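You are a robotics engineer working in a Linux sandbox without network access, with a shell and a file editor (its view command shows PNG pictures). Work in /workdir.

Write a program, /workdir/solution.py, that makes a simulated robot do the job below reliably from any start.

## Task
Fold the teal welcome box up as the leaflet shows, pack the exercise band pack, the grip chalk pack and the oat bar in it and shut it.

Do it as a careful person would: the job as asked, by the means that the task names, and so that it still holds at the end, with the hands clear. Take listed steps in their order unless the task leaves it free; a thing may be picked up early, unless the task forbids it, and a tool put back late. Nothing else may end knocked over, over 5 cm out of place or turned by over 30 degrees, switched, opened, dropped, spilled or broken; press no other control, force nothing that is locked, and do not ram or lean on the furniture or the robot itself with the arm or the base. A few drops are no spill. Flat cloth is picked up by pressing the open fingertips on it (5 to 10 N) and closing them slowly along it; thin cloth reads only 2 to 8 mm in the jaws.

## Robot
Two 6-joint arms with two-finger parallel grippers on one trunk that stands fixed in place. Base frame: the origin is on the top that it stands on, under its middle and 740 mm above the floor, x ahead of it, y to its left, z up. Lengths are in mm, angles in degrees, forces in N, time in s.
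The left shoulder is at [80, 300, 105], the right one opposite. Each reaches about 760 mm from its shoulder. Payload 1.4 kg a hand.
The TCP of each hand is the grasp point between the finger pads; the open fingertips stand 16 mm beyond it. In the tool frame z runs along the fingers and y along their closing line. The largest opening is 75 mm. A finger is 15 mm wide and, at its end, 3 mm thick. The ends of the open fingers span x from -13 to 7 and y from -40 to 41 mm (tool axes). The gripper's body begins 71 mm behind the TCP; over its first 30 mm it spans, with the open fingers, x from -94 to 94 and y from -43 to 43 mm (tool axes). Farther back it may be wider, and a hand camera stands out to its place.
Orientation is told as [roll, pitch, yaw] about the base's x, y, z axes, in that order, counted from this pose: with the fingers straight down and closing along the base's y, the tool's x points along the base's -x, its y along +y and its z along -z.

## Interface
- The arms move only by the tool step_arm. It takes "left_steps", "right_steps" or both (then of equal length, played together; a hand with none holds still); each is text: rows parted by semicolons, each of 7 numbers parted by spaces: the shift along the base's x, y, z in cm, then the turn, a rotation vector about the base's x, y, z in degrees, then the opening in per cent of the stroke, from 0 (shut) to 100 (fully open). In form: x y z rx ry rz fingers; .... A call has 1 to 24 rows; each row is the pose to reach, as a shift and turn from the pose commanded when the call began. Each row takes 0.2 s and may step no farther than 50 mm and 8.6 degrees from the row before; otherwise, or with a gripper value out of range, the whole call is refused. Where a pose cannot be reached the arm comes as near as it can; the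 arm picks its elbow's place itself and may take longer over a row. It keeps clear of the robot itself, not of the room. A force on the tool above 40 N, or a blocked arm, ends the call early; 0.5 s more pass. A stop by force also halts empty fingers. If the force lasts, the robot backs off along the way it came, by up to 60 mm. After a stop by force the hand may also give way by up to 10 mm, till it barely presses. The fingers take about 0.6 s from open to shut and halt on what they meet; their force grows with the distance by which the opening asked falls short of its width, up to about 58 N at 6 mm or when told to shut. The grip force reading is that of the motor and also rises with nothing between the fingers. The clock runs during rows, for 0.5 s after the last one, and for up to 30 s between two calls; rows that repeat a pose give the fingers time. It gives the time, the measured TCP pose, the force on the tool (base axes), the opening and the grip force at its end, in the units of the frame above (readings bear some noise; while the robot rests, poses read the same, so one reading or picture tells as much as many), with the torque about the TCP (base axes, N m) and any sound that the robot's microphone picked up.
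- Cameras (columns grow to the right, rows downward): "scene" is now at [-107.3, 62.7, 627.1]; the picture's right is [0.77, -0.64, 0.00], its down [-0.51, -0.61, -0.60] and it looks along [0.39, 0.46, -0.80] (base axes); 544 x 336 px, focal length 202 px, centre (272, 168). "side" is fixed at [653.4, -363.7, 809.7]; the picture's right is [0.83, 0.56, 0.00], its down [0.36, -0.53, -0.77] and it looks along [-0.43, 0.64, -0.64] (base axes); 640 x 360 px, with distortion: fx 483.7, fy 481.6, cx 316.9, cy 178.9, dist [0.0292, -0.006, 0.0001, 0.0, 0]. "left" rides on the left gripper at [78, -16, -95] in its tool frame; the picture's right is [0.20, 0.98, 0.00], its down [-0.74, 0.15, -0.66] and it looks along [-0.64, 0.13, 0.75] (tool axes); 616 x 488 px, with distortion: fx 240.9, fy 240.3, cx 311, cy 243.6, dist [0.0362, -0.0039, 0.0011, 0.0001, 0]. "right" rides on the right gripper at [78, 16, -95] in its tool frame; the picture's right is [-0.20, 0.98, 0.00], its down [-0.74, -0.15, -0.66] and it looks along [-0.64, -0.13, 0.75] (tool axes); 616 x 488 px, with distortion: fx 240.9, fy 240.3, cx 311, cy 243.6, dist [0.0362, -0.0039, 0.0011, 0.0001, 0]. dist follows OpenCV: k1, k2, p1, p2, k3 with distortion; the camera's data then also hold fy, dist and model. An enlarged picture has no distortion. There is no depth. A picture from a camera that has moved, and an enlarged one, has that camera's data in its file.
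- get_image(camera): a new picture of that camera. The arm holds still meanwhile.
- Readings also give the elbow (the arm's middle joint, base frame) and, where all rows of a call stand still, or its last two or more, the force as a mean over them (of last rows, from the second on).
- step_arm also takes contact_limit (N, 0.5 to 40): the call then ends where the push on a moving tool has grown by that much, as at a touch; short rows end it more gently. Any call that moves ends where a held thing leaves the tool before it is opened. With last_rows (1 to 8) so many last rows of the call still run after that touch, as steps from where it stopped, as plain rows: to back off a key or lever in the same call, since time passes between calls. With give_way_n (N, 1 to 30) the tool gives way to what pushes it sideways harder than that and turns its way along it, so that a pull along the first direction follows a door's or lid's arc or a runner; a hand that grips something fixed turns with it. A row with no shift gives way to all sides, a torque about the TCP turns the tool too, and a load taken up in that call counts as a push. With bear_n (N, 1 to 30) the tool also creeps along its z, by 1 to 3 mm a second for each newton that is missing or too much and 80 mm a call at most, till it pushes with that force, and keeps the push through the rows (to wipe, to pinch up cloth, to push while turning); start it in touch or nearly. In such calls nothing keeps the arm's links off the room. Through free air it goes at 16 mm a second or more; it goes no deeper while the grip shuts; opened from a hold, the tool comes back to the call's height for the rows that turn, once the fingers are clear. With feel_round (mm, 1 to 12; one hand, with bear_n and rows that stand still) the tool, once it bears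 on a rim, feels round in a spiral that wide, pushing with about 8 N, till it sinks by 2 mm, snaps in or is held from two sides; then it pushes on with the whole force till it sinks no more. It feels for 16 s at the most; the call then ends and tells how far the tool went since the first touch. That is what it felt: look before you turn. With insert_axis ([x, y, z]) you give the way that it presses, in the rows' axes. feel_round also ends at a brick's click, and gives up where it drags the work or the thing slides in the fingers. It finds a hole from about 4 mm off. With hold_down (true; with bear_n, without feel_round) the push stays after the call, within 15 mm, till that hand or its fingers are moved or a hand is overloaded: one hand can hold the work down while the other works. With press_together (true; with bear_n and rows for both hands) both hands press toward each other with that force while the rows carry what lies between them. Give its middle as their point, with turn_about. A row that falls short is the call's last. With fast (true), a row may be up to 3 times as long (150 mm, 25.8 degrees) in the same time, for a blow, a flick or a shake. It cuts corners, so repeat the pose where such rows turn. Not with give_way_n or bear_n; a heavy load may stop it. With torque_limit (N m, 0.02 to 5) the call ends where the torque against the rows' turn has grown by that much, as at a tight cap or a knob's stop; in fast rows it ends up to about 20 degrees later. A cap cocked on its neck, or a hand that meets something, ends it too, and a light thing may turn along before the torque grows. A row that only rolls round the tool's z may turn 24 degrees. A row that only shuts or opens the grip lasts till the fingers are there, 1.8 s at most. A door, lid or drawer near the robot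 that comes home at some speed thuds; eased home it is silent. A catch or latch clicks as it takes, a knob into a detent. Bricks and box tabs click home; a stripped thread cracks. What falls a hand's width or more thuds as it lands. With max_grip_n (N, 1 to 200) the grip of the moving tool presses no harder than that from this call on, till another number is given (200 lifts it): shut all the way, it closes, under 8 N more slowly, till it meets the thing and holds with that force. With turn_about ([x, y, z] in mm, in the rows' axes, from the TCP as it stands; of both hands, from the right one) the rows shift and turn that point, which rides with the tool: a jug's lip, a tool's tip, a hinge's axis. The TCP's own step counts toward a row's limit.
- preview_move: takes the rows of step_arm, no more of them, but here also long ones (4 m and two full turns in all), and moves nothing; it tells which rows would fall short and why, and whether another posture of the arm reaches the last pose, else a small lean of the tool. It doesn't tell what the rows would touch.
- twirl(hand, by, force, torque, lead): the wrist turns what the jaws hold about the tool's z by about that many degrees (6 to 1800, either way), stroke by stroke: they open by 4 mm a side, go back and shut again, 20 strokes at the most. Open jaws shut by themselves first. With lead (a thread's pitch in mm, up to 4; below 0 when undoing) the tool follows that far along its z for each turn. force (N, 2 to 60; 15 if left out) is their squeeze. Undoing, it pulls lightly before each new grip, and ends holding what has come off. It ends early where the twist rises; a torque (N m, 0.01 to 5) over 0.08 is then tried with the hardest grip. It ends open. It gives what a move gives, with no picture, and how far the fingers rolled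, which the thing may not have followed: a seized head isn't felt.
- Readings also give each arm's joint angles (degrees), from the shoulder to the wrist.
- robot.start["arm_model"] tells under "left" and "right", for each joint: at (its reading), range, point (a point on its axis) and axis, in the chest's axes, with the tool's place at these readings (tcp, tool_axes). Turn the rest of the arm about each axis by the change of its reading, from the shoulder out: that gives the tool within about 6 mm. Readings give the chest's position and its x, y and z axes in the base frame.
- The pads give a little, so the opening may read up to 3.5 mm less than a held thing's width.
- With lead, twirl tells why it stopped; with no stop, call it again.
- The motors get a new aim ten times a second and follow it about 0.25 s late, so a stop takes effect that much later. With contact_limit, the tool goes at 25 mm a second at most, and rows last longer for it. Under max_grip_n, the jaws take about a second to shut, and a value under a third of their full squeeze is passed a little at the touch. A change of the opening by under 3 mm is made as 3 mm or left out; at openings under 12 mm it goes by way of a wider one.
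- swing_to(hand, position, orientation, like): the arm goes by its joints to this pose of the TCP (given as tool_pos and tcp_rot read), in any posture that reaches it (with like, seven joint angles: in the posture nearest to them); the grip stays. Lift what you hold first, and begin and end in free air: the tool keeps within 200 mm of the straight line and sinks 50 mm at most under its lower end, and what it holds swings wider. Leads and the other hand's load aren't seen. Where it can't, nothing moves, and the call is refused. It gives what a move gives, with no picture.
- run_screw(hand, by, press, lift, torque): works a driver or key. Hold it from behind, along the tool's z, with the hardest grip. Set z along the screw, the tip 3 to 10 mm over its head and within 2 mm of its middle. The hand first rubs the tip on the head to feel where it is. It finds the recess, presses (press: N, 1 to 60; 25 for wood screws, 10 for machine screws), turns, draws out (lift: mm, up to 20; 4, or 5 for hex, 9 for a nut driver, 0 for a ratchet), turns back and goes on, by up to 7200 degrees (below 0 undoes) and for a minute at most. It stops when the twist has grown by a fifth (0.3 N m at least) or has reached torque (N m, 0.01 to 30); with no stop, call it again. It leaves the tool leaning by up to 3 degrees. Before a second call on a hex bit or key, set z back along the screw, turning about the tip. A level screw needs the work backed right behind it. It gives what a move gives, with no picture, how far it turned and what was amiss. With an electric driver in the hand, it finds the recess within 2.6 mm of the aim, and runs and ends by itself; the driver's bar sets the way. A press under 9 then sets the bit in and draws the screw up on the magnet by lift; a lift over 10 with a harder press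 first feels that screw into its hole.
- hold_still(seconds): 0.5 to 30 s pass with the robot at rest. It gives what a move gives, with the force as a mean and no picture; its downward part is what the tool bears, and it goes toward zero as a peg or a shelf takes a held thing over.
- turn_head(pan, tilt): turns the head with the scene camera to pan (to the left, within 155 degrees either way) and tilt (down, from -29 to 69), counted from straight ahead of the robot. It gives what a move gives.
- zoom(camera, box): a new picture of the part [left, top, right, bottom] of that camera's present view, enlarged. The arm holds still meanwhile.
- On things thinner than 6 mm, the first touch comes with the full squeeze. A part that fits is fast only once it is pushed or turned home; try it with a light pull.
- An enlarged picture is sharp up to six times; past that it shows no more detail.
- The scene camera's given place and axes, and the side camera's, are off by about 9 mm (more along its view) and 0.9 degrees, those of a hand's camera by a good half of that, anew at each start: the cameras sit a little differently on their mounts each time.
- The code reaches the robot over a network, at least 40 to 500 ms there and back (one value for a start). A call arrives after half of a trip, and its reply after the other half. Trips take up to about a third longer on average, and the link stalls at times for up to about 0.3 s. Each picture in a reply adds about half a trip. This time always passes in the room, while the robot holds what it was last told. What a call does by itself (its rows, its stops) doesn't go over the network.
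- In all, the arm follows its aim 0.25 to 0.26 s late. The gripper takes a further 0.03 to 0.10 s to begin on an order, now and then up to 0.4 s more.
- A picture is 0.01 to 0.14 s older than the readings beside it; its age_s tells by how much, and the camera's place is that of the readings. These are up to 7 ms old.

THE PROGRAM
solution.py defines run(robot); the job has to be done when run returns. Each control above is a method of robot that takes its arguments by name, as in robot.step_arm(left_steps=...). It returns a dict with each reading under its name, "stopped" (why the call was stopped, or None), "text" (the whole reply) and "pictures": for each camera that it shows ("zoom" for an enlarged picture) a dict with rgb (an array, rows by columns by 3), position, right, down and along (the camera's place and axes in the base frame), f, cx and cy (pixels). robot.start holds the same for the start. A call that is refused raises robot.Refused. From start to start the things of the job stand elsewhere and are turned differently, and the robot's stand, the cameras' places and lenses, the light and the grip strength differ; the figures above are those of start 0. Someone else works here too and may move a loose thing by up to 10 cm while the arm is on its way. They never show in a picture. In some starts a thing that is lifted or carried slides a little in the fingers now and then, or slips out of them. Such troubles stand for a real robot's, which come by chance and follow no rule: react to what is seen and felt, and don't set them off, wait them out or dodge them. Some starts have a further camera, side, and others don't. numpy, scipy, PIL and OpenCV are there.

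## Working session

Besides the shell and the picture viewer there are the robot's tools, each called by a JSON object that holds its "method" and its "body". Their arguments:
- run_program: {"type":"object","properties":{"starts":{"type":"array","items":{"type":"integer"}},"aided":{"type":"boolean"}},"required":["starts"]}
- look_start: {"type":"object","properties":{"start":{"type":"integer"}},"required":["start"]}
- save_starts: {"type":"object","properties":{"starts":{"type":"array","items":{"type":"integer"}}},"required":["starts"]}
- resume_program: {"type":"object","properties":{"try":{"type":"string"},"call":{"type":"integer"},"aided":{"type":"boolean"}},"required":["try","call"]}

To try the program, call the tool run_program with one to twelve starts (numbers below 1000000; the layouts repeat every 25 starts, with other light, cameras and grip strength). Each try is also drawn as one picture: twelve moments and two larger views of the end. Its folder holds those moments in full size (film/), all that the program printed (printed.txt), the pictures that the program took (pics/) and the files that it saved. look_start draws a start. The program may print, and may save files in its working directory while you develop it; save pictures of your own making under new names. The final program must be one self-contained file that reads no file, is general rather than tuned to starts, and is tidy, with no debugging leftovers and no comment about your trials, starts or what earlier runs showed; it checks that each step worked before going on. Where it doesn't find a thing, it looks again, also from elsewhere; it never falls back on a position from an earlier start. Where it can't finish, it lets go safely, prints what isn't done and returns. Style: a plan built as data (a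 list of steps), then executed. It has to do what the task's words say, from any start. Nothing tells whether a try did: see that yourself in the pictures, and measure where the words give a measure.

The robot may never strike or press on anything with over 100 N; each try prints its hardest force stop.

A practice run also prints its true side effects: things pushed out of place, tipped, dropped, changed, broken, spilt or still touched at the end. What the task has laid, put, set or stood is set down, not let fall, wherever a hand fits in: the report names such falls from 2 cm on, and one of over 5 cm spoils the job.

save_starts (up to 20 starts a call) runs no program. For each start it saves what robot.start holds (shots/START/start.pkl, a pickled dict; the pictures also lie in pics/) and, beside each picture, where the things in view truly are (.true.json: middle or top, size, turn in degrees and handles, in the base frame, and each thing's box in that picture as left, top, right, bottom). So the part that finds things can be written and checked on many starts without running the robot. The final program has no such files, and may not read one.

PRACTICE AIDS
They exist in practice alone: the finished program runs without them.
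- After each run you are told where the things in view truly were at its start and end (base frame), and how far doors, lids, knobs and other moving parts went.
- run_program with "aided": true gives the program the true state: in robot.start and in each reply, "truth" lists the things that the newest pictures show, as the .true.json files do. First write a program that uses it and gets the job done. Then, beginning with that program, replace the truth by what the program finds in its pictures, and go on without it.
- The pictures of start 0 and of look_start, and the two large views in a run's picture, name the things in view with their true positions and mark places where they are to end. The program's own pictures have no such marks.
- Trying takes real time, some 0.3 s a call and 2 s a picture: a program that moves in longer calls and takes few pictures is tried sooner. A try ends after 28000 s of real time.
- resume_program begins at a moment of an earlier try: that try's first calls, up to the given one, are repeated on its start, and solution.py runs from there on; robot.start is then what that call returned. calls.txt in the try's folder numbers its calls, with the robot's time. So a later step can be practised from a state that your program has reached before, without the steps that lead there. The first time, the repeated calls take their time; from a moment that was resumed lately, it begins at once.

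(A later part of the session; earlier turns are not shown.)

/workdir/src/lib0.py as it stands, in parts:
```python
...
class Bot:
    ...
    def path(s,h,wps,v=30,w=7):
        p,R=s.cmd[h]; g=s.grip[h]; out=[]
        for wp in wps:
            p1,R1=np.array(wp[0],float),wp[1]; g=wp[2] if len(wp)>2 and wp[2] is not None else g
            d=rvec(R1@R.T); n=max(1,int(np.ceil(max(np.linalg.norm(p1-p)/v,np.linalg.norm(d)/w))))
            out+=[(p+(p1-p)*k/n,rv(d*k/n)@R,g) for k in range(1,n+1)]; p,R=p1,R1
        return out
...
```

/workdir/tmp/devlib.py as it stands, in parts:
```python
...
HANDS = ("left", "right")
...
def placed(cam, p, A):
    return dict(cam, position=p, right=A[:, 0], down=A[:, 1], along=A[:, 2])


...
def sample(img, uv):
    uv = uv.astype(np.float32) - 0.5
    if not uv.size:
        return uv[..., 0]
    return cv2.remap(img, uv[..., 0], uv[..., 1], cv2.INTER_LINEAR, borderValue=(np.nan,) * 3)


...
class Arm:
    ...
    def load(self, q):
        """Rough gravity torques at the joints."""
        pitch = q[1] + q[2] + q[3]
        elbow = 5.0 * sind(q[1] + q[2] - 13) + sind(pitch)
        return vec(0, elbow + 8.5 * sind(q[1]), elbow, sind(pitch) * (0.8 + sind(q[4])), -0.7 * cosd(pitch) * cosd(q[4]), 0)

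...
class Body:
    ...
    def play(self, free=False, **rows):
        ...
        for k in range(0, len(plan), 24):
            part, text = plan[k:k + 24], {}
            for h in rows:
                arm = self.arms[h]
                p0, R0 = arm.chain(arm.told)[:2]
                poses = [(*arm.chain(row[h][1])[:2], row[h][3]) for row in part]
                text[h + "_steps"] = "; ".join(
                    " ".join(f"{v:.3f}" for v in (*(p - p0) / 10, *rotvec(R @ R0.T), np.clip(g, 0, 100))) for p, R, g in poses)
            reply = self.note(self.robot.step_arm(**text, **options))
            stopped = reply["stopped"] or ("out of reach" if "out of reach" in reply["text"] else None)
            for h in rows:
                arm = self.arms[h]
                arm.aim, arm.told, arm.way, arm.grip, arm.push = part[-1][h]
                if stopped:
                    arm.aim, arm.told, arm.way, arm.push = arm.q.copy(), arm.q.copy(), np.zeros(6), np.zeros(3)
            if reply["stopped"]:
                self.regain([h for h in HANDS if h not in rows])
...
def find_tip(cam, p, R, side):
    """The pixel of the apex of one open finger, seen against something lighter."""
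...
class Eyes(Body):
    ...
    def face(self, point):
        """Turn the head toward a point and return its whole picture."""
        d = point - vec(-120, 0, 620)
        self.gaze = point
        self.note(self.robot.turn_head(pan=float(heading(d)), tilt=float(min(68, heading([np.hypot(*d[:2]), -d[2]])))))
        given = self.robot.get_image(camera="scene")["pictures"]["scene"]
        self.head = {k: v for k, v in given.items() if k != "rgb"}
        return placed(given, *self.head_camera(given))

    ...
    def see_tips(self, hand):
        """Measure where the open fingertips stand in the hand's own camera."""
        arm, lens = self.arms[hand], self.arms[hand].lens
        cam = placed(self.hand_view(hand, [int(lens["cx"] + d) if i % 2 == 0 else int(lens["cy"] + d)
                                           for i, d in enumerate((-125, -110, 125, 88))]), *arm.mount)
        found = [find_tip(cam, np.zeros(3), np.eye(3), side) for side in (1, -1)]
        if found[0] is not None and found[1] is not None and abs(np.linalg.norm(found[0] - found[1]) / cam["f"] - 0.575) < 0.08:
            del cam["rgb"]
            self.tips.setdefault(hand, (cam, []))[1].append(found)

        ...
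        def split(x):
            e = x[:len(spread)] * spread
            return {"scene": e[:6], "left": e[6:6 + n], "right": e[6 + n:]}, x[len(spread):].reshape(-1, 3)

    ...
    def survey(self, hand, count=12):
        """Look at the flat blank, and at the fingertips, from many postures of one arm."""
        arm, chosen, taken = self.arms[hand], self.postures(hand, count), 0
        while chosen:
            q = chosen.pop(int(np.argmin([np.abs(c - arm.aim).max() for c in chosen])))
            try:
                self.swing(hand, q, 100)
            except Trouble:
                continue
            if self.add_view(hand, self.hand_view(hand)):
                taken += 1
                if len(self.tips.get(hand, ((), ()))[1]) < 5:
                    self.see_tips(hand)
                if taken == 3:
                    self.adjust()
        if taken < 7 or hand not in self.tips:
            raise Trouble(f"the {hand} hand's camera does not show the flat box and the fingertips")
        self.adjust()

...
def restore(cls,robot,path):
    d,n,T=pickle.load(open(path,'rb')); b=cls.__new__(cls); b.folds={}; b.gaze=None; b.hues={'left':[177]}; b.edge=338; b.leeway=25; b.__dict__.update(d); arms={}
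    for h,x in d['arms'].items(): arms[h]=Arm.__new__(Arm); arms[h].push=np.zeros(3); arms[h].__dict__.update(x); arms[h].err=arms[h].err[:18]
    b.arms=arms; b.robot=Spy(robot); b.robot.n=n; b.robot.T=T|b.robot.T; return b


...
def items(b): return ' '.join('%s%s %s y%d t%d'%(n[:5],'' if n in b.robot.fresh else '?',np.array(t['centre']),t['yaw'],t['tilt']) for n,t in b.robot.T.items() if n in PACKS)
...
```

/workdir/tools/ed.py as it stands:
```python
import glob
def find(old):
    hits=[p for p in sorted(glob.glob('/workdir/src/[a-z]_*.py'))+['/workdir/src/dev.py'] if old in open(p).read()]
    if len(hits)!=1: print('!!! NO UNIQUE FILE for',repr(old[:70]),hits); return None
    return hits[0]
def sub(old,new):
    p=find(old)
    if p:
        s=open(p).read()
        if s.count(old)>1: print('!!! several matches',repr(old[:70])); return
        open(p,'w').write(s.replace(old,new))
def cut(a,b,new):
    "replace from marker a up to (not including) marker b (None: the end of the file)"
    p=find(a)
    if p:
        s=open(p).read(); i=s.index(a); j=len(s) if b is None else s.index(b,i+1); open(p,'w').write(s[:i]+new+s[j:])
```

```bash
cd /workdir && awk '{print $1,$2,$4}' runs/086_start134/calls.txt | sed -n 1,150p | tr '\n' ';' | sed 's/step_arm/S/g; s/get_image/I/g; s/turn_head/H/g'; echo; ls runs/086_start134/pics | head -90 | tr '\n' ' '; cat tools/pick.py
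```

```text
1 3.5 S;2 4.9 H;3 5.0 I;4 5.6 zoom;5 9.1 S;6 13.8 S;7 16.1 S;8 18.1 S;9 20.0 S;10 21.8 S;11 23.4 S;12 25.0 S;13 27.8 S;14 31.4 S;15 32.5 H;16 32.6 I;17 33.1 zoom;18 35.6 S;19 39.4 S;20 41.6 S;21 43.5 S;22 45.3 S;23 47.1 S;24 48.8 S;25 50.4 S;26 53.9 S;27 56.6 S;28 57.8 H;29 57.9 I;30 58.4 zoom;31 62.8 S;32 62.9 I;33 63.1 zoom;34 68.4 S;35 68.5 I;36 68.8 zoom;37 72.2 S;38 72.3 I;39 72.6 zoom;40 76.6 S;41 76.7 I;42 77.0 zoom;43 80.9 S;44 81.0 I;45 81.3 zoom;46 87.2 S;47 88.0 S;48 88.2 I;49 88.4 zoom;50 92.5 S;51 92.6 I;52 92.9 zoom;53 96.6 S;54 96.7 I;55 100.4 S;56 100.5 I;57 104.0 S;58 104.1 I;59 104.4 zoom;60 108.9 S;61 109.0 I;62 109.2 zoom;63 115.0 S;64 116.7 S;65 116.8 I;66 122.6 S;67 124.0 S;68 125.2 H;69 125.3 I;70 125.6 zoom;71 131.0 S;72 131.1 I;73 131.4 zoom;74 134.6 S;75 134.7 I;76 134.9 zoom;77 139.0 S;78 139.1 I;79 139.4 zoom;80 144.3 S;81 144.6 I;82 144.9 zoom;83 150.0 S;84 150.2 I;85 150.4 zoom;86 154.5 S;87 154.6 I;88 158.5 S;89 158.6 I;90 161.7 S;91 161.8 I;92 165.8 S;93 165.9 I;94 169.3 S;95 169.4 I;96 169.7 zoom;97 173.1 S;98 173.2 I;99 173.4 zoom;100 178.0 S;101 178.1 I;102 178.3 zoom;103 185.2 S;104 186.2 S;105 187.3 H;106 187.4 I;107 187.8 zoom;108 189.9 H;109 190.0 I;110 190.6 zoom;111 195.9 S;112 196.0 I;113 196.2 zoom;114 199.8 S;115 200.0 I;116 200.3 zoom;117 204.3 S;118 204.4 I;119 204.7 zoom;120 208.6 S;121 208.7 I;122 208.9 zoom;123 213.1 S;124 213.2 I;125 213.4 zoom;126 217.9 S;127 218.0 I;128 221.6 S;129 221.7 I;130 221.9 zoom;131 225.1 S;132 225.2 I;133 225.5 zoom;134 229.9 S;135 230.0 I;136 230.3 zoom;137 234.0 S;138 234.1 I;139 234.3 zoom;140 238.9 S;141 239.1 I;142 239.3 zoom;143 242.7 S;144 242.8 I;145 248.2 S;146 249.3 H;147 249.4 I;148 249.8 zoom;149 252.6 H;150 252.7 I;
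000_left.json 000_left.png 000_right.json 000_right.png 000_scene.json 000_scene.png 000_side.json 000_side.png 003_scene.json 003_scene.png 004_zoom.json 004_zoom.png 020_scene.json 020_scene.png 021_zoom.json 021_zoom.png 037_scene.json 037_scene.png 038_zoom.json 038_zoom.png 040_left.json 040_left.png 041_zoom.json 041_zoom.png 045_left.json 045_left.png 046_zoom.json 046_zoom.png 048_left.json 048_left.png 049_zoom.json 049_zoom.png 052_left.json 052_left.png 053_zoom.json 053_zoom.png 055_left.json 055_left.png 056_zoom.json 056_zoom.png 060_left.json 060_left.png 061_zoom.json 061_zoom.png 064_left.json 064_left.png 065_zoom.json 065_zoom.png 067_left.json 067_left.png 070_left.json 070_left.png 072_left.json 072_left.png 073_zoom.json 073_zoom.png 076_left.json 076_left.png 077_zoom.json 077_zoom.png 081_left.json 081_left.png 086_scene.json 086_scene.png 087_zoom.json 087_zoom.png 089_left.json 089_left.png 090_zoom.json 090_zoom.png 093_left.json 093_left.png 094_zoom.json 094_zoom.png 096_left.json 096_left.png 097_zoom.json 097_zoom.png 100_left.json 100_left.png 101_zoom.json 101_zoom.png 103_left.json 103_left.png 104_zoom.json 104_zoom.png 107_left.json 107_left.png 109_left.json 109_left.png import sys,glob
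from PIL import Image, ImageDraw
# pick.py cols width run_start:nums ...
cols,W=int(sys.argv[1]),int(sys.argv[2]); fs=[]
for a in sys.argv[3:]:
    r,ns=a.split(':'); r=r.replace('_','_start')
    for n in ns.split(','): fs+=[(a.split(':')[0]+' '+n,f) for f in sorted(glob.glob(f'/workdir/runs/{r}/pics/{int(n):03d}_*.png'))]
ims=[Image.open(f).convert('RGB') for _,f in fs]; ims=[i.resize((W,int(i.height*W/i.width)),Image.LANCZOS) for i in ims]
rows=[ims[i:i+cols] for i in range(0,len(ims),cols)]
im=Image.new('RGB',(W*min(cols,len(ims)),sum(max(i.height for i in r) for r in rows))); y=k=0
for r in rows:
    for j,i in enumerate(r): ImageDraw.Draw(i).text((3,3),fs[k][0],fill=(255,255,0)); k+=1; im.paste(i,(j*W,y))
    y+=max(i.height for i in r)
im.save('/workdir/tmp/m.png'); print(len(fs),im.size)
```

```bash
cd /workdir && python3 tools/pick.py 6 300 086_134:41,46,49,53,56,61,65,73,77,90,94,97,101,104 && grep -n "def find_tip" -A48 src/c_vis.py; for d in runs/08[0156]_start*; do n=$(awk '$4=="zoom"{z++} NR==150{print z; exit}' $d/calls.txt); echo -n "${d#runs/}:$n "; done
```

```text
14 (1800, 711)
355:def find_tip(cam, p, R, side):
356-    """The pixel of the apex of one open finger, seen against something lighter."""
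357-    red = cv2.GaussianBlur(cam["rgb"][..., 0].astype(np.float32), (0, 0), 0.6)
358-    origin = project(cam, p + R @ [0, 39 * side, TIP])
359-    d = unit(origin - project(cam, p + R @ [0, 40 * side, -4])) * cam["f"] / 135
360-    across = vec(-d[1], d[0])
361-    A, B = np.meshgrid(np.arange(-26, 22, 0.1), np.arange(-22, 22, 0.1), indexing="ij")
362-    patch = np.nan_to_num(sample(red, origin + A[..., None] * d + B[..., None] * across))
363-    back, finger = np.median(patch[200:]), np.percentile(patch[:60], 8)
364-    dark = cv2.morphologyEx((patch < (finger + back) / 2).astype(np.uint8), cv2.MORPH_OPEN, np.ones((9, 9)))
365-    labels = cv2.connectedComponents(dark)[1]
366-    root = labels[:5][labels[:5] > 0]
367-    if not len(root) or back < 1.4 * finger:
368-        return None
369-    blob = labels == np.bincount(root).argmax()
370-    i = np.nonzero(blob.any(1))[0].max()
371-    if not 70 < i < 440 or blob[i - 20].sum() > 100:
372-        return None
373-    return origin + A[i, 0] * d + (B[0, 0] + 0.1 * np.nonzero(blob[i - 20:i - 5])[1].mean()) * across
374-
080_start88:26 080_start89:31 080_start90:30 080_start91:30 080_start92:27 080_start93:33 080_start94:29 080_start95:32 080_start96:31 080_start97:33 080_start98:33 080_start99:33 081_start100:26 081_start101:32 081_start102:27 081_start103:31 081_start104:24 081_start105:32 081_start106:33 081_start107:30 081_start108:26 081_start109:29 081_start110:29 081_start111:28 085_start112:27 085_start113:27 085_start114:25 085_start115:33 085_start116:29 085_start117:33 085_start118:32 085_start119:30 085_start120:26 085_start121:28 085_start122:28 085_start123:33 086_start124:28 086_start125:26 086_start126:30 086_start127:24 086_start128:33 086_start129:29 086_start130:28 086_start131:26 086_start132:32 086_start133:27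 086_start134:34 086_start135:31 
```

View /workdir/tmp/m.png

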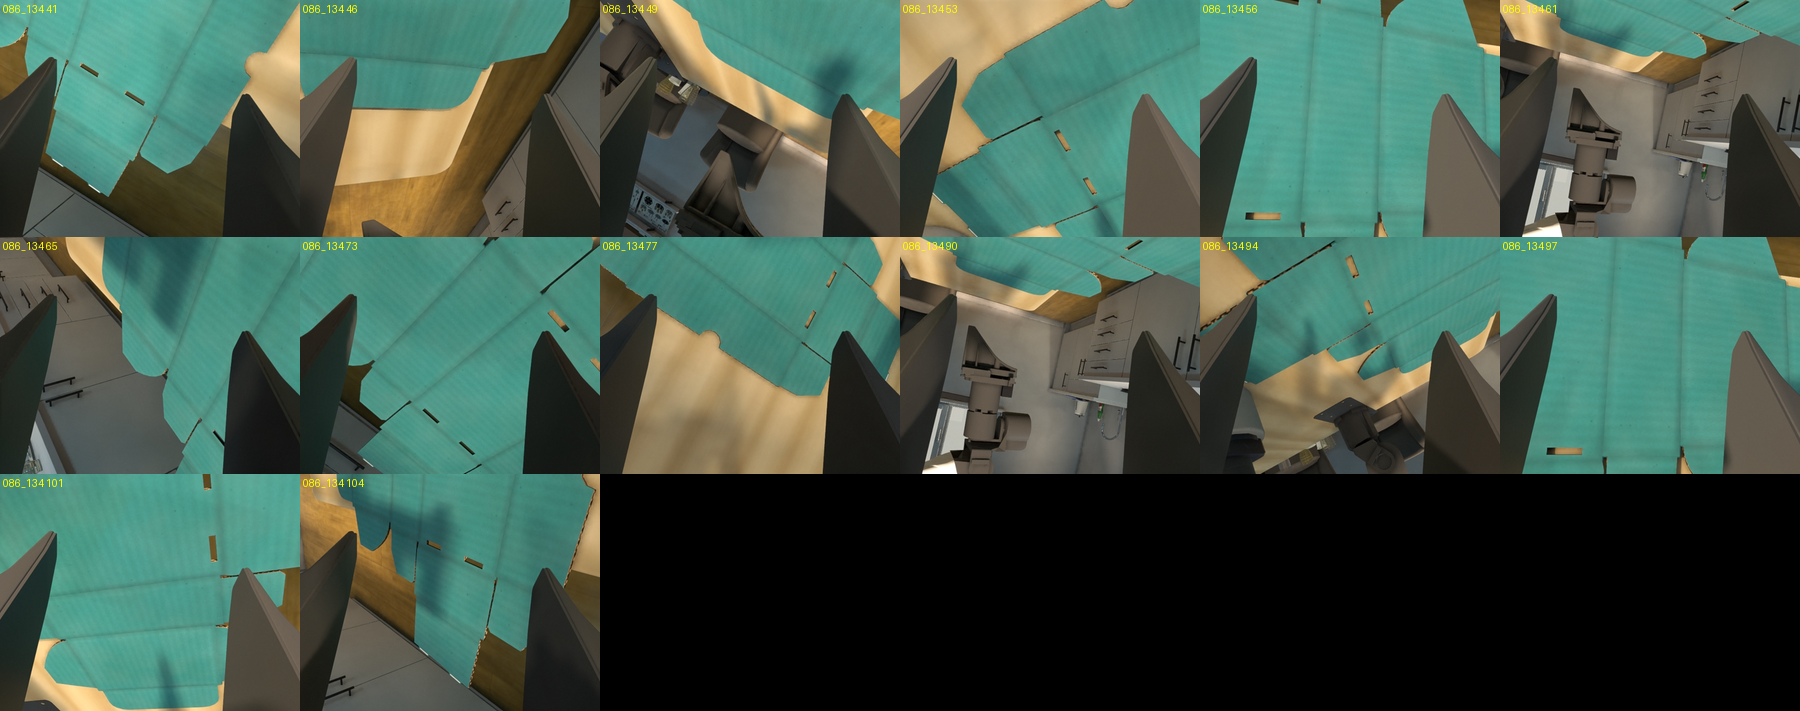

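```bash
cd /workdir && cat runs/086_start134/pics/041_zoom.json; echo; cat > tools/tips.py <<'E'
import sys,glob,json,pickle; sys.path.insert(0,'/workdir/tmp')
from devlib import *
from PIL import Image
class R: start={}; Refused=Exception
bs=[restore(Job,R,'/workdir/runs/%s/s3.pkl'%n) for n in ('084_start110','084_start97')]
print([b.arms['left'].mount[0] for b in bs]); b=bs[0]
out={}
for d in sorted(glob.glob('/workdir/runs/08[0156]_start*'))[int(sys.argv[1])::2]:
    fs=sorted(glob.glob(d+'/pics/*.png'),key=lambda f:int(f.split('/')[-1].split('_')[0]))
    for prev,f in zip(fs,fs[1:]):
        n=int(f.split('/')[-1].split('_')[0]); hand=prev.split('_')[-1][:-4]
        if not f.endswith('zoom.png') or hand not in HANDS or n>230 or int(prev.split('/')[-1].split('_')[0])!=n-1: continue
        j=json.load(open(f[:-3]+'json')); rgb=np.array(Image.open(f).convert('RGB'))
        cam=placed({k:j[k] for k in ('f','cx','cy')},*b.arms[hand].mount); res={}
        for name,ch in (('r',rgb[...,0]),('g',rgb[...,1]),('m',rgb.max(2))):
            cam['rgb']=np.dstack([ch]*3)
            res[name]=[find_tip(cam,np.zeros(3),np.eye(3),s) for s in (1,-1)]
        out.setdefault((d.split('/')[-1],hand),[]).append((n,cam['f'],res))
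pickle.dump(out,open('/workdir/tmp/tips%s.pkl'%sys.argv[1],'wb'))
E
(timeout 560 python3 tools/tips.py 0 & timeout 560 python3 tools/tips.py 1; wait)
cat > tools/tips2.py <<'E'
import pickle,numpy as np
np.set_printoptions(suppress=True,precision=2,linewidth=200)
D={**pickle.load(open('/workdir/tmp/tips0.pkl','rb')),**pickle.load(open('/workdir/tmp/tips1.pkl','rb'))}
cnt={k:[] for k in ('pics','r both','g both','m both','r min','g min','m min')}; dev={c:[] for c in 'rgm'}; med={c:[] for c in 'rgm'}
for key,L in sorted(D.items()):
    f=L[0][1]; cnt['pics'].append(len(L))
    ref=[np.median([r[c][s] for _,_,r in L for c in 'rg' if r[c][s] is not None],0) for s in (0,1)]
    for c in 'rgm':
        cnt[c+' both'].append(sum(all(x is not None for x in r[c]) for _,_,r in L)); cnt[c+' min'].append(min(sum(r[c][s] is not None for _,_,r in L) for s in (0,1)))
        for s in (0,1):
            v=[(r[c][s]-ref[s])*135/f for _,_,r in L if r[c][s] is not None]; dev[c]+=v
            if v: med[c].append(np.median(v,0))
for k,v in cnt.items(): print(k,np.bincount(v))
for c in 'rgm':
    v=np.linalg.norm(dev[c],axis=1); print(c,len(v),'dev pct 50/80/90/95/99',np.percentile(v,[50,80,90,95,99]),'bias',np.median(dev[c],0),'median dev',np.percentile(np.linalg.norm(med[c],axis=1),[50,90,99,100]))
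E
python3 tools/tips2.py
```

```text
{"position": [236.9, 127.6, 271.1], "right": [-0.3874, 0.8572, -0.3392], "down": [0.8128, 0.4913, 0.3131], "along": [0.435, -0.1544, -0.8871], "f": 595.4, "cx": 308.0, "cy": 272.4, "age_s": 0.101}
[array([ 77.8, -16.6, -95. ]), array([ 77.4, -16.3, -95. ])]
[array([ 77.8, -16.6, -95. ]), array([ 77.4, -16.3, -95. ])]
pics [ 0  0  0  0  0  0  4 10 13  8 18 11 31  0  0  0  0  1]
r both [ 0  0  3  5 12 41 25  6  3  0  0  1]
g both [ 0  0  0  0  2  2 11 16 17 12 23  9  3  0  0  1]
m both [ 0  0  0  0  2  1 10 17 15 13 24 11  2  0  0  0  1]
r min [ 0  0  0  0  7 22 22 25 16  3  0  0  1]
g min [ 0  0  0  0  0  3  7 15 18 14 16 19  3  0  0  1]
m min [ 0  0  0  0  0  2 10 12 16 14 21 18  2  0  0  0  1]
r 1412 dev pct 50/80/90/95/99 [ 0.33  2.68 13.71 20.35 28.46] bias [-0.01  0.01] median dev [0.08 0.56 1.13 1.84]
g 1775 dev pct 50/80/90/95/99 [ 0.07  0.23  7.47 15.92 25.33] bias [ 0. -0.] median dev [0.01 0.05 0.11 0.24]
m 1783 dev pct 50/80/90/95/99 [ 0.07  0.24  5.82 15.55 25.31] bias [ 0. -0.] median dev [0.02 0.08 0.12 0.25]
```

```bash
cd /workdir && cat >> tools/tips2.py <<'E'
for c in 'rgm':
    errs=[];ns=[];used=[]
    for key,L in sorted(D.items()):
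        f=L[0][1]; ref=np.array([np.median([r[k][s] for _,_,r in L for k in 'gm' if r[k][s] is not None],0) for s in (0,1)])
        ok=[(i,r[c]) for i,(_,_,r) in enumerate(L) if all(x is not None for x in r[c]) and abs(np.linalg.norm(r[c][0]-r[c][1])/f-0.575)<0.08]
        ns.append(len(ok)); used.append(ok[:5][-1][0]+1)
        errs.append((np.median([x for _,x in ok[:5]],0)-ref)*135/f)
    e=np.linalg.norm(errs,axis=2).max(1)
    print(c,'pairs',np.bincount(ns),'err',np.percentile(e,[50,80,90,95,100]),'bias',np.median(errs,0).ravel(),'pictures used',np.mean(used))
E
python3 tools/tips2.py | tail -3
```

```text
g 1775 dev pct 50/80/90/95/99 [ 0.07  0.23  7.47 15.92 25.33] bias [ 0. -0.] median dev [0.01 0.05 0.11 0.24]
m 1783 dev pct 50/80/90/95/99 [ 0.07  0.24  5.82 15.55 25.31] bias [ 0. -0.] median dev [0.02 0.08 0.12 0.25]
r pairs [ 0  1  6 17 20 51  1] err [0.22 0.72 1.16 1.64 8.77] bias [-0.02  0.05 -0.01  0.  ] pictures used 9.0Traceback (most recent call last):
  File "/workdir/tools/tips2.py", line 21, in <module>
    ns.append(len(ok)); used.append(ok[:5][-1][0]+1)
                                    ~~~~~~^^^^
IndexError: list index out of range
```

```bash
cd /workdir && cat > tools/tips3.py <<'E'
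import pickle,numpy as np
np.set_printoptions(suppress=True,precision=3,linewidth=200)
D={**pickle.load(open('/workdir/tmp/tips0.pkl','rb')),**pickle.load(open('/workdir/tmp/tips1.pkl','rb'))}
ds=[]
for key,L in sorted(D.items()):
    f=L[0][1]; ref=np.array([np.median([r[k][s] for _,_,r in L for k in 'gm' if r[k][s] is not None],0) for s in (0,1)])
    d=np.linalg.norm(ref[0]-ref[1])/f; ds.append(d)
    if abs(d-0.575)>0.075:
        print(key,d,ref.ravel())
        for c in 'rg': print('  ',c,[None if any(x is None for x in r[c]) else round(np.linalg.norm(r[c][0]-r[c][1])/f,3) for _,_,r in L])
print(np.sort(ds))
E
python3 tools/tips3.py | cut -c1-260
```

```text
('086_start124', 'right') 0.6557705585280189 [507.74  134.726 123.179 202.259]
   r [np.float64(0.641), np.float64(0.656), None, np.float64(0.678), None, np.float64(0.655), np.float64(0.674), np.float64(0.647), np.float64(0.656), None, np.float64(0.522), None]
   g [np.float64(0.606), np.float64(0.656), np.float64(0.656), np.float64(0.671), np.float64(0.656), np.float64(0.656), np.float64(0.656), np.float64(0.655), np.float64(0.656), np.float64(0.656), np.float64(0.522), np.float64(0.637)]
('086_start134', 'left') 0.6673169826402887 [500.435 194.712 110.245 119.777]
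   r [np.float64(0.661), None, None, None, None, np.float64(0.715), np.float64(0.667), np.float64(0.663), np.float64(0.667), np.float64(0.668), np.float64(0.646), None, None, np.float64(0.661), np.float64(0.667), np.float64(0.663), np.float64(0.667)]
   g [np.float64(0.668), np.float64(0.7), None, np.float64(0.656), np.float64(0.667), np.float64(0.703), np.float64(0.668), np.float64(0.667), np.float64(0.667), None, np.float64(0.667), np.float64(0.668), np.float64(0.665), np.float64(0.667), np.float64(0.668
[0.528 0.536 0.538 0.541 0.541 0.545 0.545 0.547 0.548 0.551 0.553 0.553 0.554 0.554 0.555 0.559 0.559 0.562 0.563 0.564 0.564 0.565 0.566 0.566 0.568 0.568 0.569 0.569 0.57  0.57  0.57  0.571 0.571
 0.571 0.572 0.572 0.573 0.574 0.575 0.577 0.578 0.578 0.578 0.579 0.579 0.579 0.581 0.581 0.583 0.583 0.584 0.584 0.584 0.585 0.587 0.588 0.588 0.589 0.589 0.589 0.594 0.594 0.594 0.594 0.595 0.596
 0.598 0.601 0.601 0.602 0.602 0.602 0.602 0.603 0.603 0.606 0.606 0.607 0.613 0.62  0.62  0.624 0.625 0.627 0.63  0.632 0.633 0.635 0.637 0.637 0.637 0.64  0.642 0.642 0.656 0.667]
```

```bash
cd /workdir && cat > tools/tips4.py <<'E'
import pickle,numpy as np
np.set_printoptions(suppress=True,precision=2,linewidth=200)
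D={**pickle.load(open('/workdir/tmp/tips0.pkl','rb')),**pickle.load(open('/workdir/tmp/tips1.pkl','rb'))}
for c,lo,hi,most in (('r',.495,.655,5),('r',.45,.75,99),('g',.45,.75,99),('m',.45,.75,99),('m',.45,.75,5),('m',.45,.75,3)):
    errs=[];ns=[]
    for key,L in sorted(D.items()):
        f=L[0][1]; ref=[]
        for s in (0,1):
            v=np.array([r[k][s] for _,_,r in L for k in 'rgm' if r[k][s] is not None]); near=np.linalg.norm(v[:,None]-v[None],axis=2)*135/f<0.5
            ref.append(v[near[near.sum(1).argmax()]].mean(0))
        ok=[r[c] for _,_,r in L if all(x is not None for x in r[c]) and lo<np.linalg.norm(r[c][0]-r[c][1])/f<hi]
        ns.append(len(ok)); errs.append((np.median(ok[:most],0)-ref)*135/f)
    e=np.linalg.norm(errs,axis=2).max(1)
    print(c,lo,hi,most,'pairs',np.bincount(ns),'err 50/80/90/95/100',np.percentile(e,[50,80,90,95,100]),'bias',np.median(errs,0).ravel())
E
python3 tools/tips4.py
```

```text
r 0.495 0.655 5 pairs [ 0  1  6 17 20 51  1] err 50/80/90/95/100 [0.2  0.73 1.14 1.67 8.76] bias [-0.02  0.04 -0.01  0.  ]
r 0.45 0.75 99 pairs [ 0  0  4  7 16 49 17  1  1  0  0  1] err 50/80/90/95/100 [0.17 0.76 1.12 1.52 8.76] bias [-0.02  0.03 -0.02 -0.  ]
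g 0.45 0.75 99 pairs [ 0  0  0  1  3  5 14 16 17 12 18  8  1  0  0  1] err 50/80/90/95/100 [0.05 0.07 0.08 0.09 0.13] bias [-0.    0.    0.01 -0.01]
m 0.45 0.75 99 pairs [ 0  0  0  1  2  2 17 15 18 12 19  8  1  0  0  0  1] err 50/80/90/95/100 [0.05 0.07 0.08 0.09 0.11] bias [-0.   -0.01  0.01 -0.01]
m 0.45 0.75 5 pairs [ 0  0  0  1  2  2 17 15 18 12 19  8  1  0  0  0  1] err 50/80/90/95/100 [0.06 0.08 0.1  0.15 0.3 ] bias [-0.01 -0.01  0.01 -0.01]
m 0.45 0.75 3 pairs [ 0  0  0  1  2  2 17 15 18 12 19  8  1  0  0  0  1] err 50/80/90/95/100 [ 0.07  0.11  0.28  0.75 12.3 ] bias [-0.01 -0.01  0.03 -0.01]
```

```bash
cd /workdir && cat > tmp/e.py <<'E'
from ed import *
sub('''    red = cv2.GaussianBlur(cam["rgb"][..., 0].astype(np.float32), (0, 0), 0.6)
    origin''','''    light = cv2.GaussianBlur(cam["rgb"].max(2).astype(np.float32), (0, 0), 0.6)
    origin''')
sub('sample(red, origin + A','sample(light, origin + A')
sub('abs(np.linalg.norm(found[0] - found[1]) / cam["f"] - 0.575) < 0.08:','0.45 < np.linalg.norm(found[0] - found[1]) / cam["f"] < 0.75:')
sub('''                if len(self.tips.get(hand, ((), ()))[1]) < 5:
                    self.see_tips(hand)
''','''                self.see_tips(hand)
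''')
sub('if taken < 7 or hand not in self.tips:','if taken < 7 or hand not in self.tips or len(self.tips[hand][1]) < 3:')
E
./py tmp/e.py; sed -n 1,354p src/c_vis.py
```

```text
# ----------------------------------------------------------------- the blank
# Box axes: origin under the middle of the floor, x toward the lid, z up.

EAR = [(57.5, 85), (57.5, 130.5), (61, 134.2), (94, 134.2), (108.5, 109.5), (109.5, 85)]
FRONT_EAR = [(-x, y) for x, y in EAR]
WING = [(114.5, 77.2), (117, 87), (123, 96), (132, 105), (143, 114), (160, 125), (193, 125), (210, 77.2)]
NOTCH = [(-101, 0), (-102.5, 5.5), (-106, 9.3), (-111.5, 11)]
TUCK_END = [(216, 72), (250, 72), (259, 69.6), (265.6, 63), (268, 54), (268, 0)]
HALF_OUTLINE = [
    NOTCH + [(-111.5, 85)] + FRONT_EAR[:0:-1],
    [(-55.5, 136), (-55.5, 146.3), (-51.5, 146.3), (-48.5, 208), (-39, 208)], [(-18, 208), (18, 208)],
    [(39, 208), (48.5, 208), (51.5, 146.3), (55.5, 146.3), (55.5, 136)],
    EAR[1:], WING[1:] + [(216, 77.2)] + TUCK_END,
    [(-17, 79), (-17, 83.6), (-39.5, 83.6), (-39.5, 79), (-17, 79)],
    [(17, 79), (39.5, 79), (39.5, 83.6), (17, 83.6), (17, 79)]]


def box_panels():
    """Each panel's parent, a point on its crease, the crease's axis, and its outline in the flat blank."""
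    def both(half):
        return half + [(x, -y) for x, y in half[::-1] if y]

    panels = {"floor": (None, (0, 0), EY, both([(-54, 88.3), (54, 88.3)])),
              "front": ("floor", (-54, 0), EY, both(NOTCH + [(-111.5, 85), (-54, 85)])),
              "back": ("floor", (54, 0), -EY, both([(54, 85), (112.2, 85)])),
              "lid": ("back", (112.2, 0), -EY, both([(112.2, 77.2), (216, 77.2)])),
              "tuck": ("lid", (216, 0), -EY, both(TUCK_END))}
    for h, s in SIGN.items():
        for name, parent, outline in (
                ("front ear", "front", FRONT_EAR), ("back ear", "back", EAR), ("wing", "lid", WING),
                ("wall", "floor", [(-55.5, 88.3), (-55.5, 146.3), (55.5, 146.3), (55.5, 88.3)]),
                ("top", h + " wall", [(-51.5, 146.3), (-51.5, 153.1), (51.5, 153.1), (51.5, 146.3)]),
                ("inner", h + " top", [(-51.5, 153.1), (-48.5, 208), (48.5, 208), (51.5, 153.1)])):
            panels[f"{h} {name}"] = (parent, (0, s * outline[0][1]), s * EX, [(x, s * y) for x, y in outline])
    return panels


PANELS = box_panels()


def panel_pose(name, folds):
    """The turn and shift that take a panel from the flat blank to where it is with creases bent by folds."""
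    parent, point, axis, _ = PANELS[name]
    if parent is None:
        return np.eye(3), np.zeros(3)
    (A, t), R, pivot = panel_pose(parent, folds), rot(axis * folds.get(name, 0)), vec(*point, 1.5)
    return A @ R, A @ (pivot - R @ pivot) + t


def on_panel(name, folds, *P):
    R, t = panel_pose(name, folds)
    return R @ vec(*P) + t


def flat_outline():
    """Points along the cut edges of the flat blank, with their outward normals."""
    points, normals = [], []
    for line in HALF_OUTLINE:
        for a, b in zip(np.array(line, float), np.array(line[1:], float)):
            n, t = max(1, round(np.linalg.norm(b - a) / 5)), unit(b - a)
            for k in range(n):
                for s in (1, -1):
                    points.append([*((a + (b - a) * (k + 0.5) / n) * [1, s]), 3])
                    normals.append([-t[1], t[0] * s, 0])
    return np.array(points), np.array(normals)


FLAT_POINTS, FLAT_NORMALS = flat_outline()


def panel_rims():
    """Each panel's mask, and points round both its faces with their outward normals and whether the edge is cut."""
    masks, rims = {}, {}
    for name, (_, _, _, outline) in PANELS.items():
        outline = np.array(outline, float)
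        masks[name] = cv2.fillPoly(np.zeros((1200, 1200), np.uint8), [np.round(outline * 2 + 600).astype(np.int32)], 1)
        turning = np.sign(cv2.contourArea(outline.astype(np.float32), True))
        rim = []
        for a, b in zip(outline, np.roll(outline, -1, 0)):
            n, t = max(1, round(np.linalg.norm(b - a) / 5)), unit(b - a) * turning
            rim += [[*(a + (b - a) * (k + 0.5) / n), z, t[1], -t[0], 0] for k in range(n) for z in (0, 3)]
        rims[name] = np.array(rim)
    return masks, rims


MASKS, RIMS = panel_rims()
OUTSIDE = {name: cv2.distanceTransform(1 - mask, cv2.DIST_L2, 5) / 2 for name, mask in MASKS.items()}


@lru_cache
def hand_points(hand, gap):
    """Points on a hand's surface, in tool axes from the fingertips. A finger is a triangle with its straight edge at +x."""
    def block(*spans):
        return np.stack(np.meshgrid(*[np.linspace(a, b, int((b - a) / 12) + 2) for a, b in spans]), -1).reshape(-1, 3)

    fingers = []
    for z in (0, 5, 10, 16, 22, 29, 36, 44, 52, 60, 68, 78):
        wide, thick = np.interp(z, (0, 8, 52, 68), (5, 13, 60, 93)), np.interp(z, (0, 20, 30, 65), (2.5, 5.5, 9, 27))
        fingers += [(x, s * (gap / 2 + y), -z) for s in (1, -1) for y in (0, thick) for x in np.linspace(-wide, 7, int(wide / 12) + 2)]
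    motor = [(31 * cosd(a) - 43, 31 * sind(a), -z) for a in range(0, 360, 24) for z in range(110, 215, 13)]
    side = -18 * SIGN[hand]
    stalk = [(x, side * x / 85 + y, x / 12 - z) for x in range(-10, 80, 10) for y in (-6, 6) for z in (132, 143)]
    return np.vstack([fingers, block((-93, 7), (-45, 45), (-103, -79)), block((-92, -70), (-17, 17), (-127, -110)), motor,
                      stalk, block((74, 106), (side - 15, side + 15), (-143, -111))])


def card_room(points, folds):
    """The least distance from points in box axes to the card."""
    least = np.inf
    for name in PANELS:
        R, t = panel_pose(name, folds)
        P = (points - t) @ R
        inside = np.clip(P[:, :2], -299, 299)
        u, v = (inside * 2 + 600.5).astype(int).T
        least = min(least, np.hypot(OUTSIDE[name][v, u] + np.abs(P[:, :2] - inside).max(1), P[:, 2] - 1.5).min() - 1.5)
    return least


def first_card(origin, points, poses):
    """For rays through points: how far along each the first card lies (1 at the point), and whether it shows a face."""
    near, face = np.full(len(points), np.inf), np.zeros(len(points), bool)
    for name, (R, t) in poses.items():
        o, d = (origin - t) @ R, (points - origin) @ R
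        for z in (0, 3):
            s = (z - o[2]) / np.where(np.abs(d[:, 2]) < 1e-6, 1e-6, d[:, 2])
            u, v = np.clip((o[:2] + s[:, None] * d[:, :2]) * 2 + 600.5, 0, 1199).astype(int).T
            hit = (MASKS[name][v, u] > 0) & (s > 0) & (s < near)
            near[hit], face[hit] = s[hit], (o[2] > 1.5) == (z == 3)
    return near, face


def rim_points(folds, chosen=None):
    """The rim points of the folded box and their normals and tangents, all or only the chosen."""
    parts = []
    for name, rim in RIMS.items():
        R, t = panel_pose(name, folds)
        parts.append(np.hstack([rim[:, :3] @ R.T + t, rim[:, 3:] @ R.T, np.cross(EZ, rim[:, 3:]) @ R.T]))
    parts = np.vstack(parts)
    return np.split(parts if chosen is None else parts[chosen], 3, axis=1)


def in_sight(cam, P):
    d, uv = P - cam["position"], project(cam, P)
    return (d @ cam["along"] > 0.45 * np.linalg.norm(d, axis=1)) & (uv > 2).all(1) & (uv < vec(*cam["rgb"].shape[1::-1]) - 2).all(1)


def seen_rims(cam, folds, balls):
    """Which rim points show as an edge of the teal, with no ball of the arms before them."""
    poses, origin = {name: panel_pose(name, folds) for name in PANELS}, cam["position"]
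    P, N, T = rim_points(folds)
    rays = (P - origin) / np.linalg.norm(P - origin, axis=1)[:, None]
    out = np.cross(rays, T)
    slant = (out * N).sum(1)
    out *= (np.sign(slant) / np.linalg.norm(out, axis=1))[:, None]
    near, face = first_card(origin, P - N * 1.0, poses)
    seen = face & (np.abs(near - 1) < 0.002) & first_card(origin, P - out * 3, poses)[1] & in_sight(cam, P)
    for step in (0.9, 1.8):
        seen &= ~first_card(origin, P + out * step, poses)[1]
    for *middle, radius in balls:
        d = vec(*middle) - origin
        along = rays @ d
        seen &= (d @ d - along ** 2 > (radius + 4) ** 2) | (along > np.linalg.norm(P - origin, axis=1) + radius) | (along < radius)
    return np.nonzero(seen)[0]


def teal_maps(rgb):
    """How teal each pixel is, whether it counts as card, and its brightness."""
    r, g, b = cv2.split(cv2.GaussianBlur(rgb.astype(np.float32), (0, 0), 0.7))
    total, teal = r + g + b + 12, (g + b) / 2 - r
    share = 2 * teal / total * (((b - g) / total < 0.2) & ((g - b) / total < 0.13))
    counts = np.histogram(share, np.linspace(0.16, 0.28, 7))[0]
    valley = 0.17 + 0.02 * np.nonzero(counts <= 1.6 * counts.min())[0].max()
    return teal, (share > valley).astype(np.float32), total / 3


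def find_edges(maps, cam, P, N, T, span):
    """For outline points P with normals N and tangents T, the nearest place across the outline where the card ends."""
    teal, card, light = maps
    uv = project(cam, P)
    t = project(cam, P + T * 0.5) - uv
    n = np.column_stack([t[:, 1], -t[:, 0]])
    n /= np.linalg.norm(n, axis=1)[:, None] + 1e-9
    n *= np.sign(((project(cam, P + N * 0.5) - uv) * n).sum(1))[:, None]
    ok = in_sight(cam, P)
    s = np.arange(-span - 3, span + 3.1, 0.5)
    grid = np.where(ok[:, None, None], uv[:, None] + n[:, None] * s[None, :, None], 0)
    T, C, L = sample(teal, grid), sample(card, grid) > 0.5, sample(light, grid)
    hit = np.zeros(C.shape, bool)
    hit[:, 6:-7] = C[:, 6:-7] & ~C[:, 7:-6] & C[:, 2:-11] & ~C[:, 10:-3]
    nearest = np.where(hit, np.abs(s), 1e3).argmin(1)
    ok &= hit.any(1)
    off = np.zeros(len(P))
    for i in np.nonzero(ok)[0]:
        j = nearest[i]
        a = T[i, j - 6:j + 8]
        half = (a[:4].mean() + a[-4:].min()) / 2
        k = np.argmax(a < half)
        hidden = a[-4:].min() > -3 and L[i, j + 6] < 0.8 * L[i, j - 5]
        if np.isnan(a).any() or hidden or k == 0:
            ok[i] = False
        else:
            off[i] = s[j - 7 + k] + 0.5 * (a[k - 1] - half) / (a[k - 1] - a[k])
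    return ok, uv + n * off[:, None], n


def fit_outline(cam, place, spread, spans):
    """Fit a picture to the flat blank. place(x) gives the camera in box axes for parameters x.

    Returns x, its information matrix, and the count of outline points that agree."""
    maps, x, spread = teal_maps(cam["rgb"]), np.zeros(len(spread)), np.asarray(spread, float)
    for span in spans:
        ok, found, n = find_edges(maps, place(x), FLAT_POINTS, FLAT_NORMALS, np.cross(EZ, FLAT_NORMALS), span)

        def miss(x):
            return ((project(place(x), FLAT_POINTS[ok]) - found[ok]) * n[ok]).sum(1)

        scale = max(0.5, span / 5)
        for _ in range(4):
            r = miss(x)
            jac = np.column_stack([(miss(x + d) - r) / 0.01 for d in np.eye(len(x)) * 0.01])
            w = 1 / (1 + (r / scale) ** 2) / scale ** 2 / (4 if span > 6 else 1)
            info = jac.T @ (jac * w[:, None])
            x = x - np.linalg.solve(info + np.diag(spread ** -2), jac.T @ (w * r) + x / spread ** 2)
    return x, info, int((np.abs(miss(x)) < 1).sum())


def fit_box(cam, box, folds, spread, balls, spans):
    """Fit the box's place and the angles of the creases named in spread to a picture.

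    Returns the place, the angles, and the counts of the rim points that agree and of those that should show."""
    maps, names = teal_maps(cam["rgb"]), list(spread)[1:]
    spread = np.r_[spread["box"], [spread[n] for n in names]]
    x = np.zeros(len(spread))

    def state(x):
        return in_box(cam, box + x[:3]), {**folds, **{n: folds.get(n, 0) + v for n, v in zip(names, x[3:])}}

    for span in spans:
        view, bent = state(x)
        R = rot_z(-box[2] - x[2])
        seen = seen_rims(view, bent, np.column_stack([(balls[:, :3] - [*(box + x[:3])[:2], 0]) @ R.T, balls[:, 3]]))
        ok, found, n = find_edges(maps, view, *rim_points(bent, seen), span)

        def miss(x):
            view, bent = state(x)
            return ((project(view, rim_points(bent, seen[ok])[0]) - found[ok]) * n[ok]).sum(1)

        scale = max(0.7, span / 5)
        jac = np.column_stack([(miss(x + d) - miss(x)) / 0.01 for d in np.eye(len(x)) * 0.01])
        for _ in range(4):
            r = miss(x)
            w = 1 / (1 + (r / scale) ** 2) / scale ** 2 / 4
            info = jac.T @ (jac * w[:, None]) + np.diag(spread ** -2.0)
            x = x - np.linalg.solve(info, jac.T @ (w * r) + x / spread ** 2)
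    return box + x[:3], state(x)[1], (np.abs(miss(x)) < 1.5).sum(), len(seen)


def blank_hue(cam):
    """The hue of the flat blank, for a camera given in its axes."""
    P = FLAT_POINTS - 6 * FLAT_NORMALS
    colours = sample(cam["rgb"].astype(np.float32) / 255, project(cam, P[in_sight(cam, P)])[None])
    return cv2.cvtColor(np.nanmedian(colours, 1)[None], cv2.COLOR_RGB2HSV)[0, 0, 0]


def in_box(cam, box):
    """The camera in the axes of a box that stands at (x, y, yaw)."""
    R = rot_z(-box[2])
    return placed(cam, R @ (cam["position"] - [box[0], box[1], 0]), R @ cam_axes(cam))


def search_blank(cam):
    """Rough (x, y, yaw) of the flat blank: the turn and shift that best cover the teal on the table."""
    cell, x0, y0, n = 4.0, -200.0, -400.0, (190, 290)
    X, Y = np.meshgrid(x0 + cell * np.arange(n[0]), y0 + cell * np.arange(n[1]), indexing="ij")
    uv = project(cam, np.dstack([X, Y, X * 0 + 3]))
    teal, card, light = (np.nan_to_num(sample(m, uv)) for m in teal_maps(cam["rgb"]))
    evidence = (card - (teal < -0.12 * light)).astype(np.float32)
    half = np.array([p for line in HALF_OUTLINE[:6] for p in line], float)
    shape = np.vstack([half, half[::-1] * [1, -1]])
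    best, r = (0, None), 76
    padded = np.pad(evidence, r)
    for yaw in range(-180, 180, 3):
        model = np.zeros((2 * r + 1, 2 * r + 1), np.float32)
        cv2.fillPoly(model, [np.round((shape @ rot_z(yaw)[:2, :2].T)[:, ::-1] / cell + r).astype(np.int32)], 1)
        score = cv2.matchTemplate(padded, 2 * model - cv2.dilate(model, np.ones((9, 9))), cv2.TM_CCORR) / model.sum()
        i, j = np.unravel_index(score.argmax(), score.shape)
        if score[i, j] > best[0]:
            best = (score[i, j], vec(x0 + cell * i, y0 + cell * j, yaw))
    return best[1] if best[0] > 0.45 else None


def panel_outlines(folds):
    return [np.array([on_panel(name, folds, *p, 1.5) for p in panel[3]]) for name, panel in PANELS.items()]


def silhouette(cam, box, outlines):
    shape, view = np.zeros(cam["rgb"].shape[:2], np.uint8), in_box(cam, box)
    for outline in outlines:
        cv2.fillPoly(shape, [np.round(project(view, outline) - 0.5).astype(np.int32)], 1)
    return shape


def mismatch(cam, box, folds, balls):
    """The area, in mm at the box, of the patches that are teal but not box, or box but not teal and not behind an arm."""
    card, shape = teal_maps(cam["rgb"])[1] > 0, silhouette(cam, box, panel_outlines(folds))
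    hidden, pixel = np.zeros_like(shape), np.linalg.norm(cam["position"] - [*box[:2], 30]) / cam["f"]
    for *middle, radius in balls:
        depth = (vec(*middle) - cam["position"]) @ cam["along"]
        if depth > radius:
            cv2.circle(hidden, project(cam, middle).astype(int).tolist(), int((radius + 6) * cam["f"] / depth), 1, -1)
    wrong = np.where(card, 1 - shape, shape * (1 - hidden))
    return cv2.erode(wrong, np.ones((int(4 / pixel) + 1,) * 2)).sum() * pixel ** 2


def ear_angle(cam, box, folds, hand):
    """The angle of a front ear, which is seen edge on: where its cut edge shows as a stripe in the teal. Or None."""
    name, view, card = hand + " front ear", in_box(cam, box), teal_maps(cam["rgb"])[1]
    edge = np.array([(np.interp(y, (85, 109.5, 134.2), (-109.5, -108.5, -94)), y * SIGN[hand], 1.5) for y in range(96, 134, 2)])

    def stripe(angle):
        R, t = panel_pose(name, {**folds, name: angle})
        on, *beside_it = (sample(card, project(view, (edge + d * EZ) @ R.T + t)[None]) for d in (0, -4, 4))
        return np.nanmean((1 - on) * np.prod(beside_it, 0))

    angle = max(range(20, 130), key=stripe)
    return angle if stripe(angle) > 0.4 else None


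def search_box(cam, box, folds):
    """Rough (x, y, yaw) of a partly folded box that has been moved: where its silhouette best covers the teal."""
    card, outlines = teal_maps(cam["rgb"])[1].astype(np.uint8), panel_outlines(folds)

    def overlap(place):
        shape = silhouette(cam, place, outlines)
        return (shape & card).sum() / ((shape | card).sum() + 1)

    for step, turn in ((45, 20), (20, 12), (9, 5), (4, 2)):
        box = max((box + vec(*k) * [step, step, turn] for k in product(range(-2, 3), repeat=3)), key=overlap)
    return box


def find_edge(cam):
    """The x of the table's far edge, where the colour steps along most of a line; or None."""
    xs = np.arange(240.0, 460)
    X, Y = np.meshgrid(xs, np.arange(-400.0, 401, 10), indexing="ij")
    uv = project(cam, np.dstack([X, Y, X * 0]))
    light = np.log(sample(cv2.GaussianBlur(cam["rgb"].astype(np.float32), (0, 0), 0.6), uv) + 8)
    light[sample(cv2.dilate(teal_maps(cam["rgb"])[1], np.ones((5, 5))), uv) > 0] = np.nan
    step = np.ma.median(np.ma.masked_invalid(np.linalg.norm(light[10:] - light[:-10], axis=2)), axis=1).filled(0)
    step = np.convolve(step, np.ones(7) / 7, "same")
    return xs[5 + step.argmax()] if step.max() > 0.3 else None
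```

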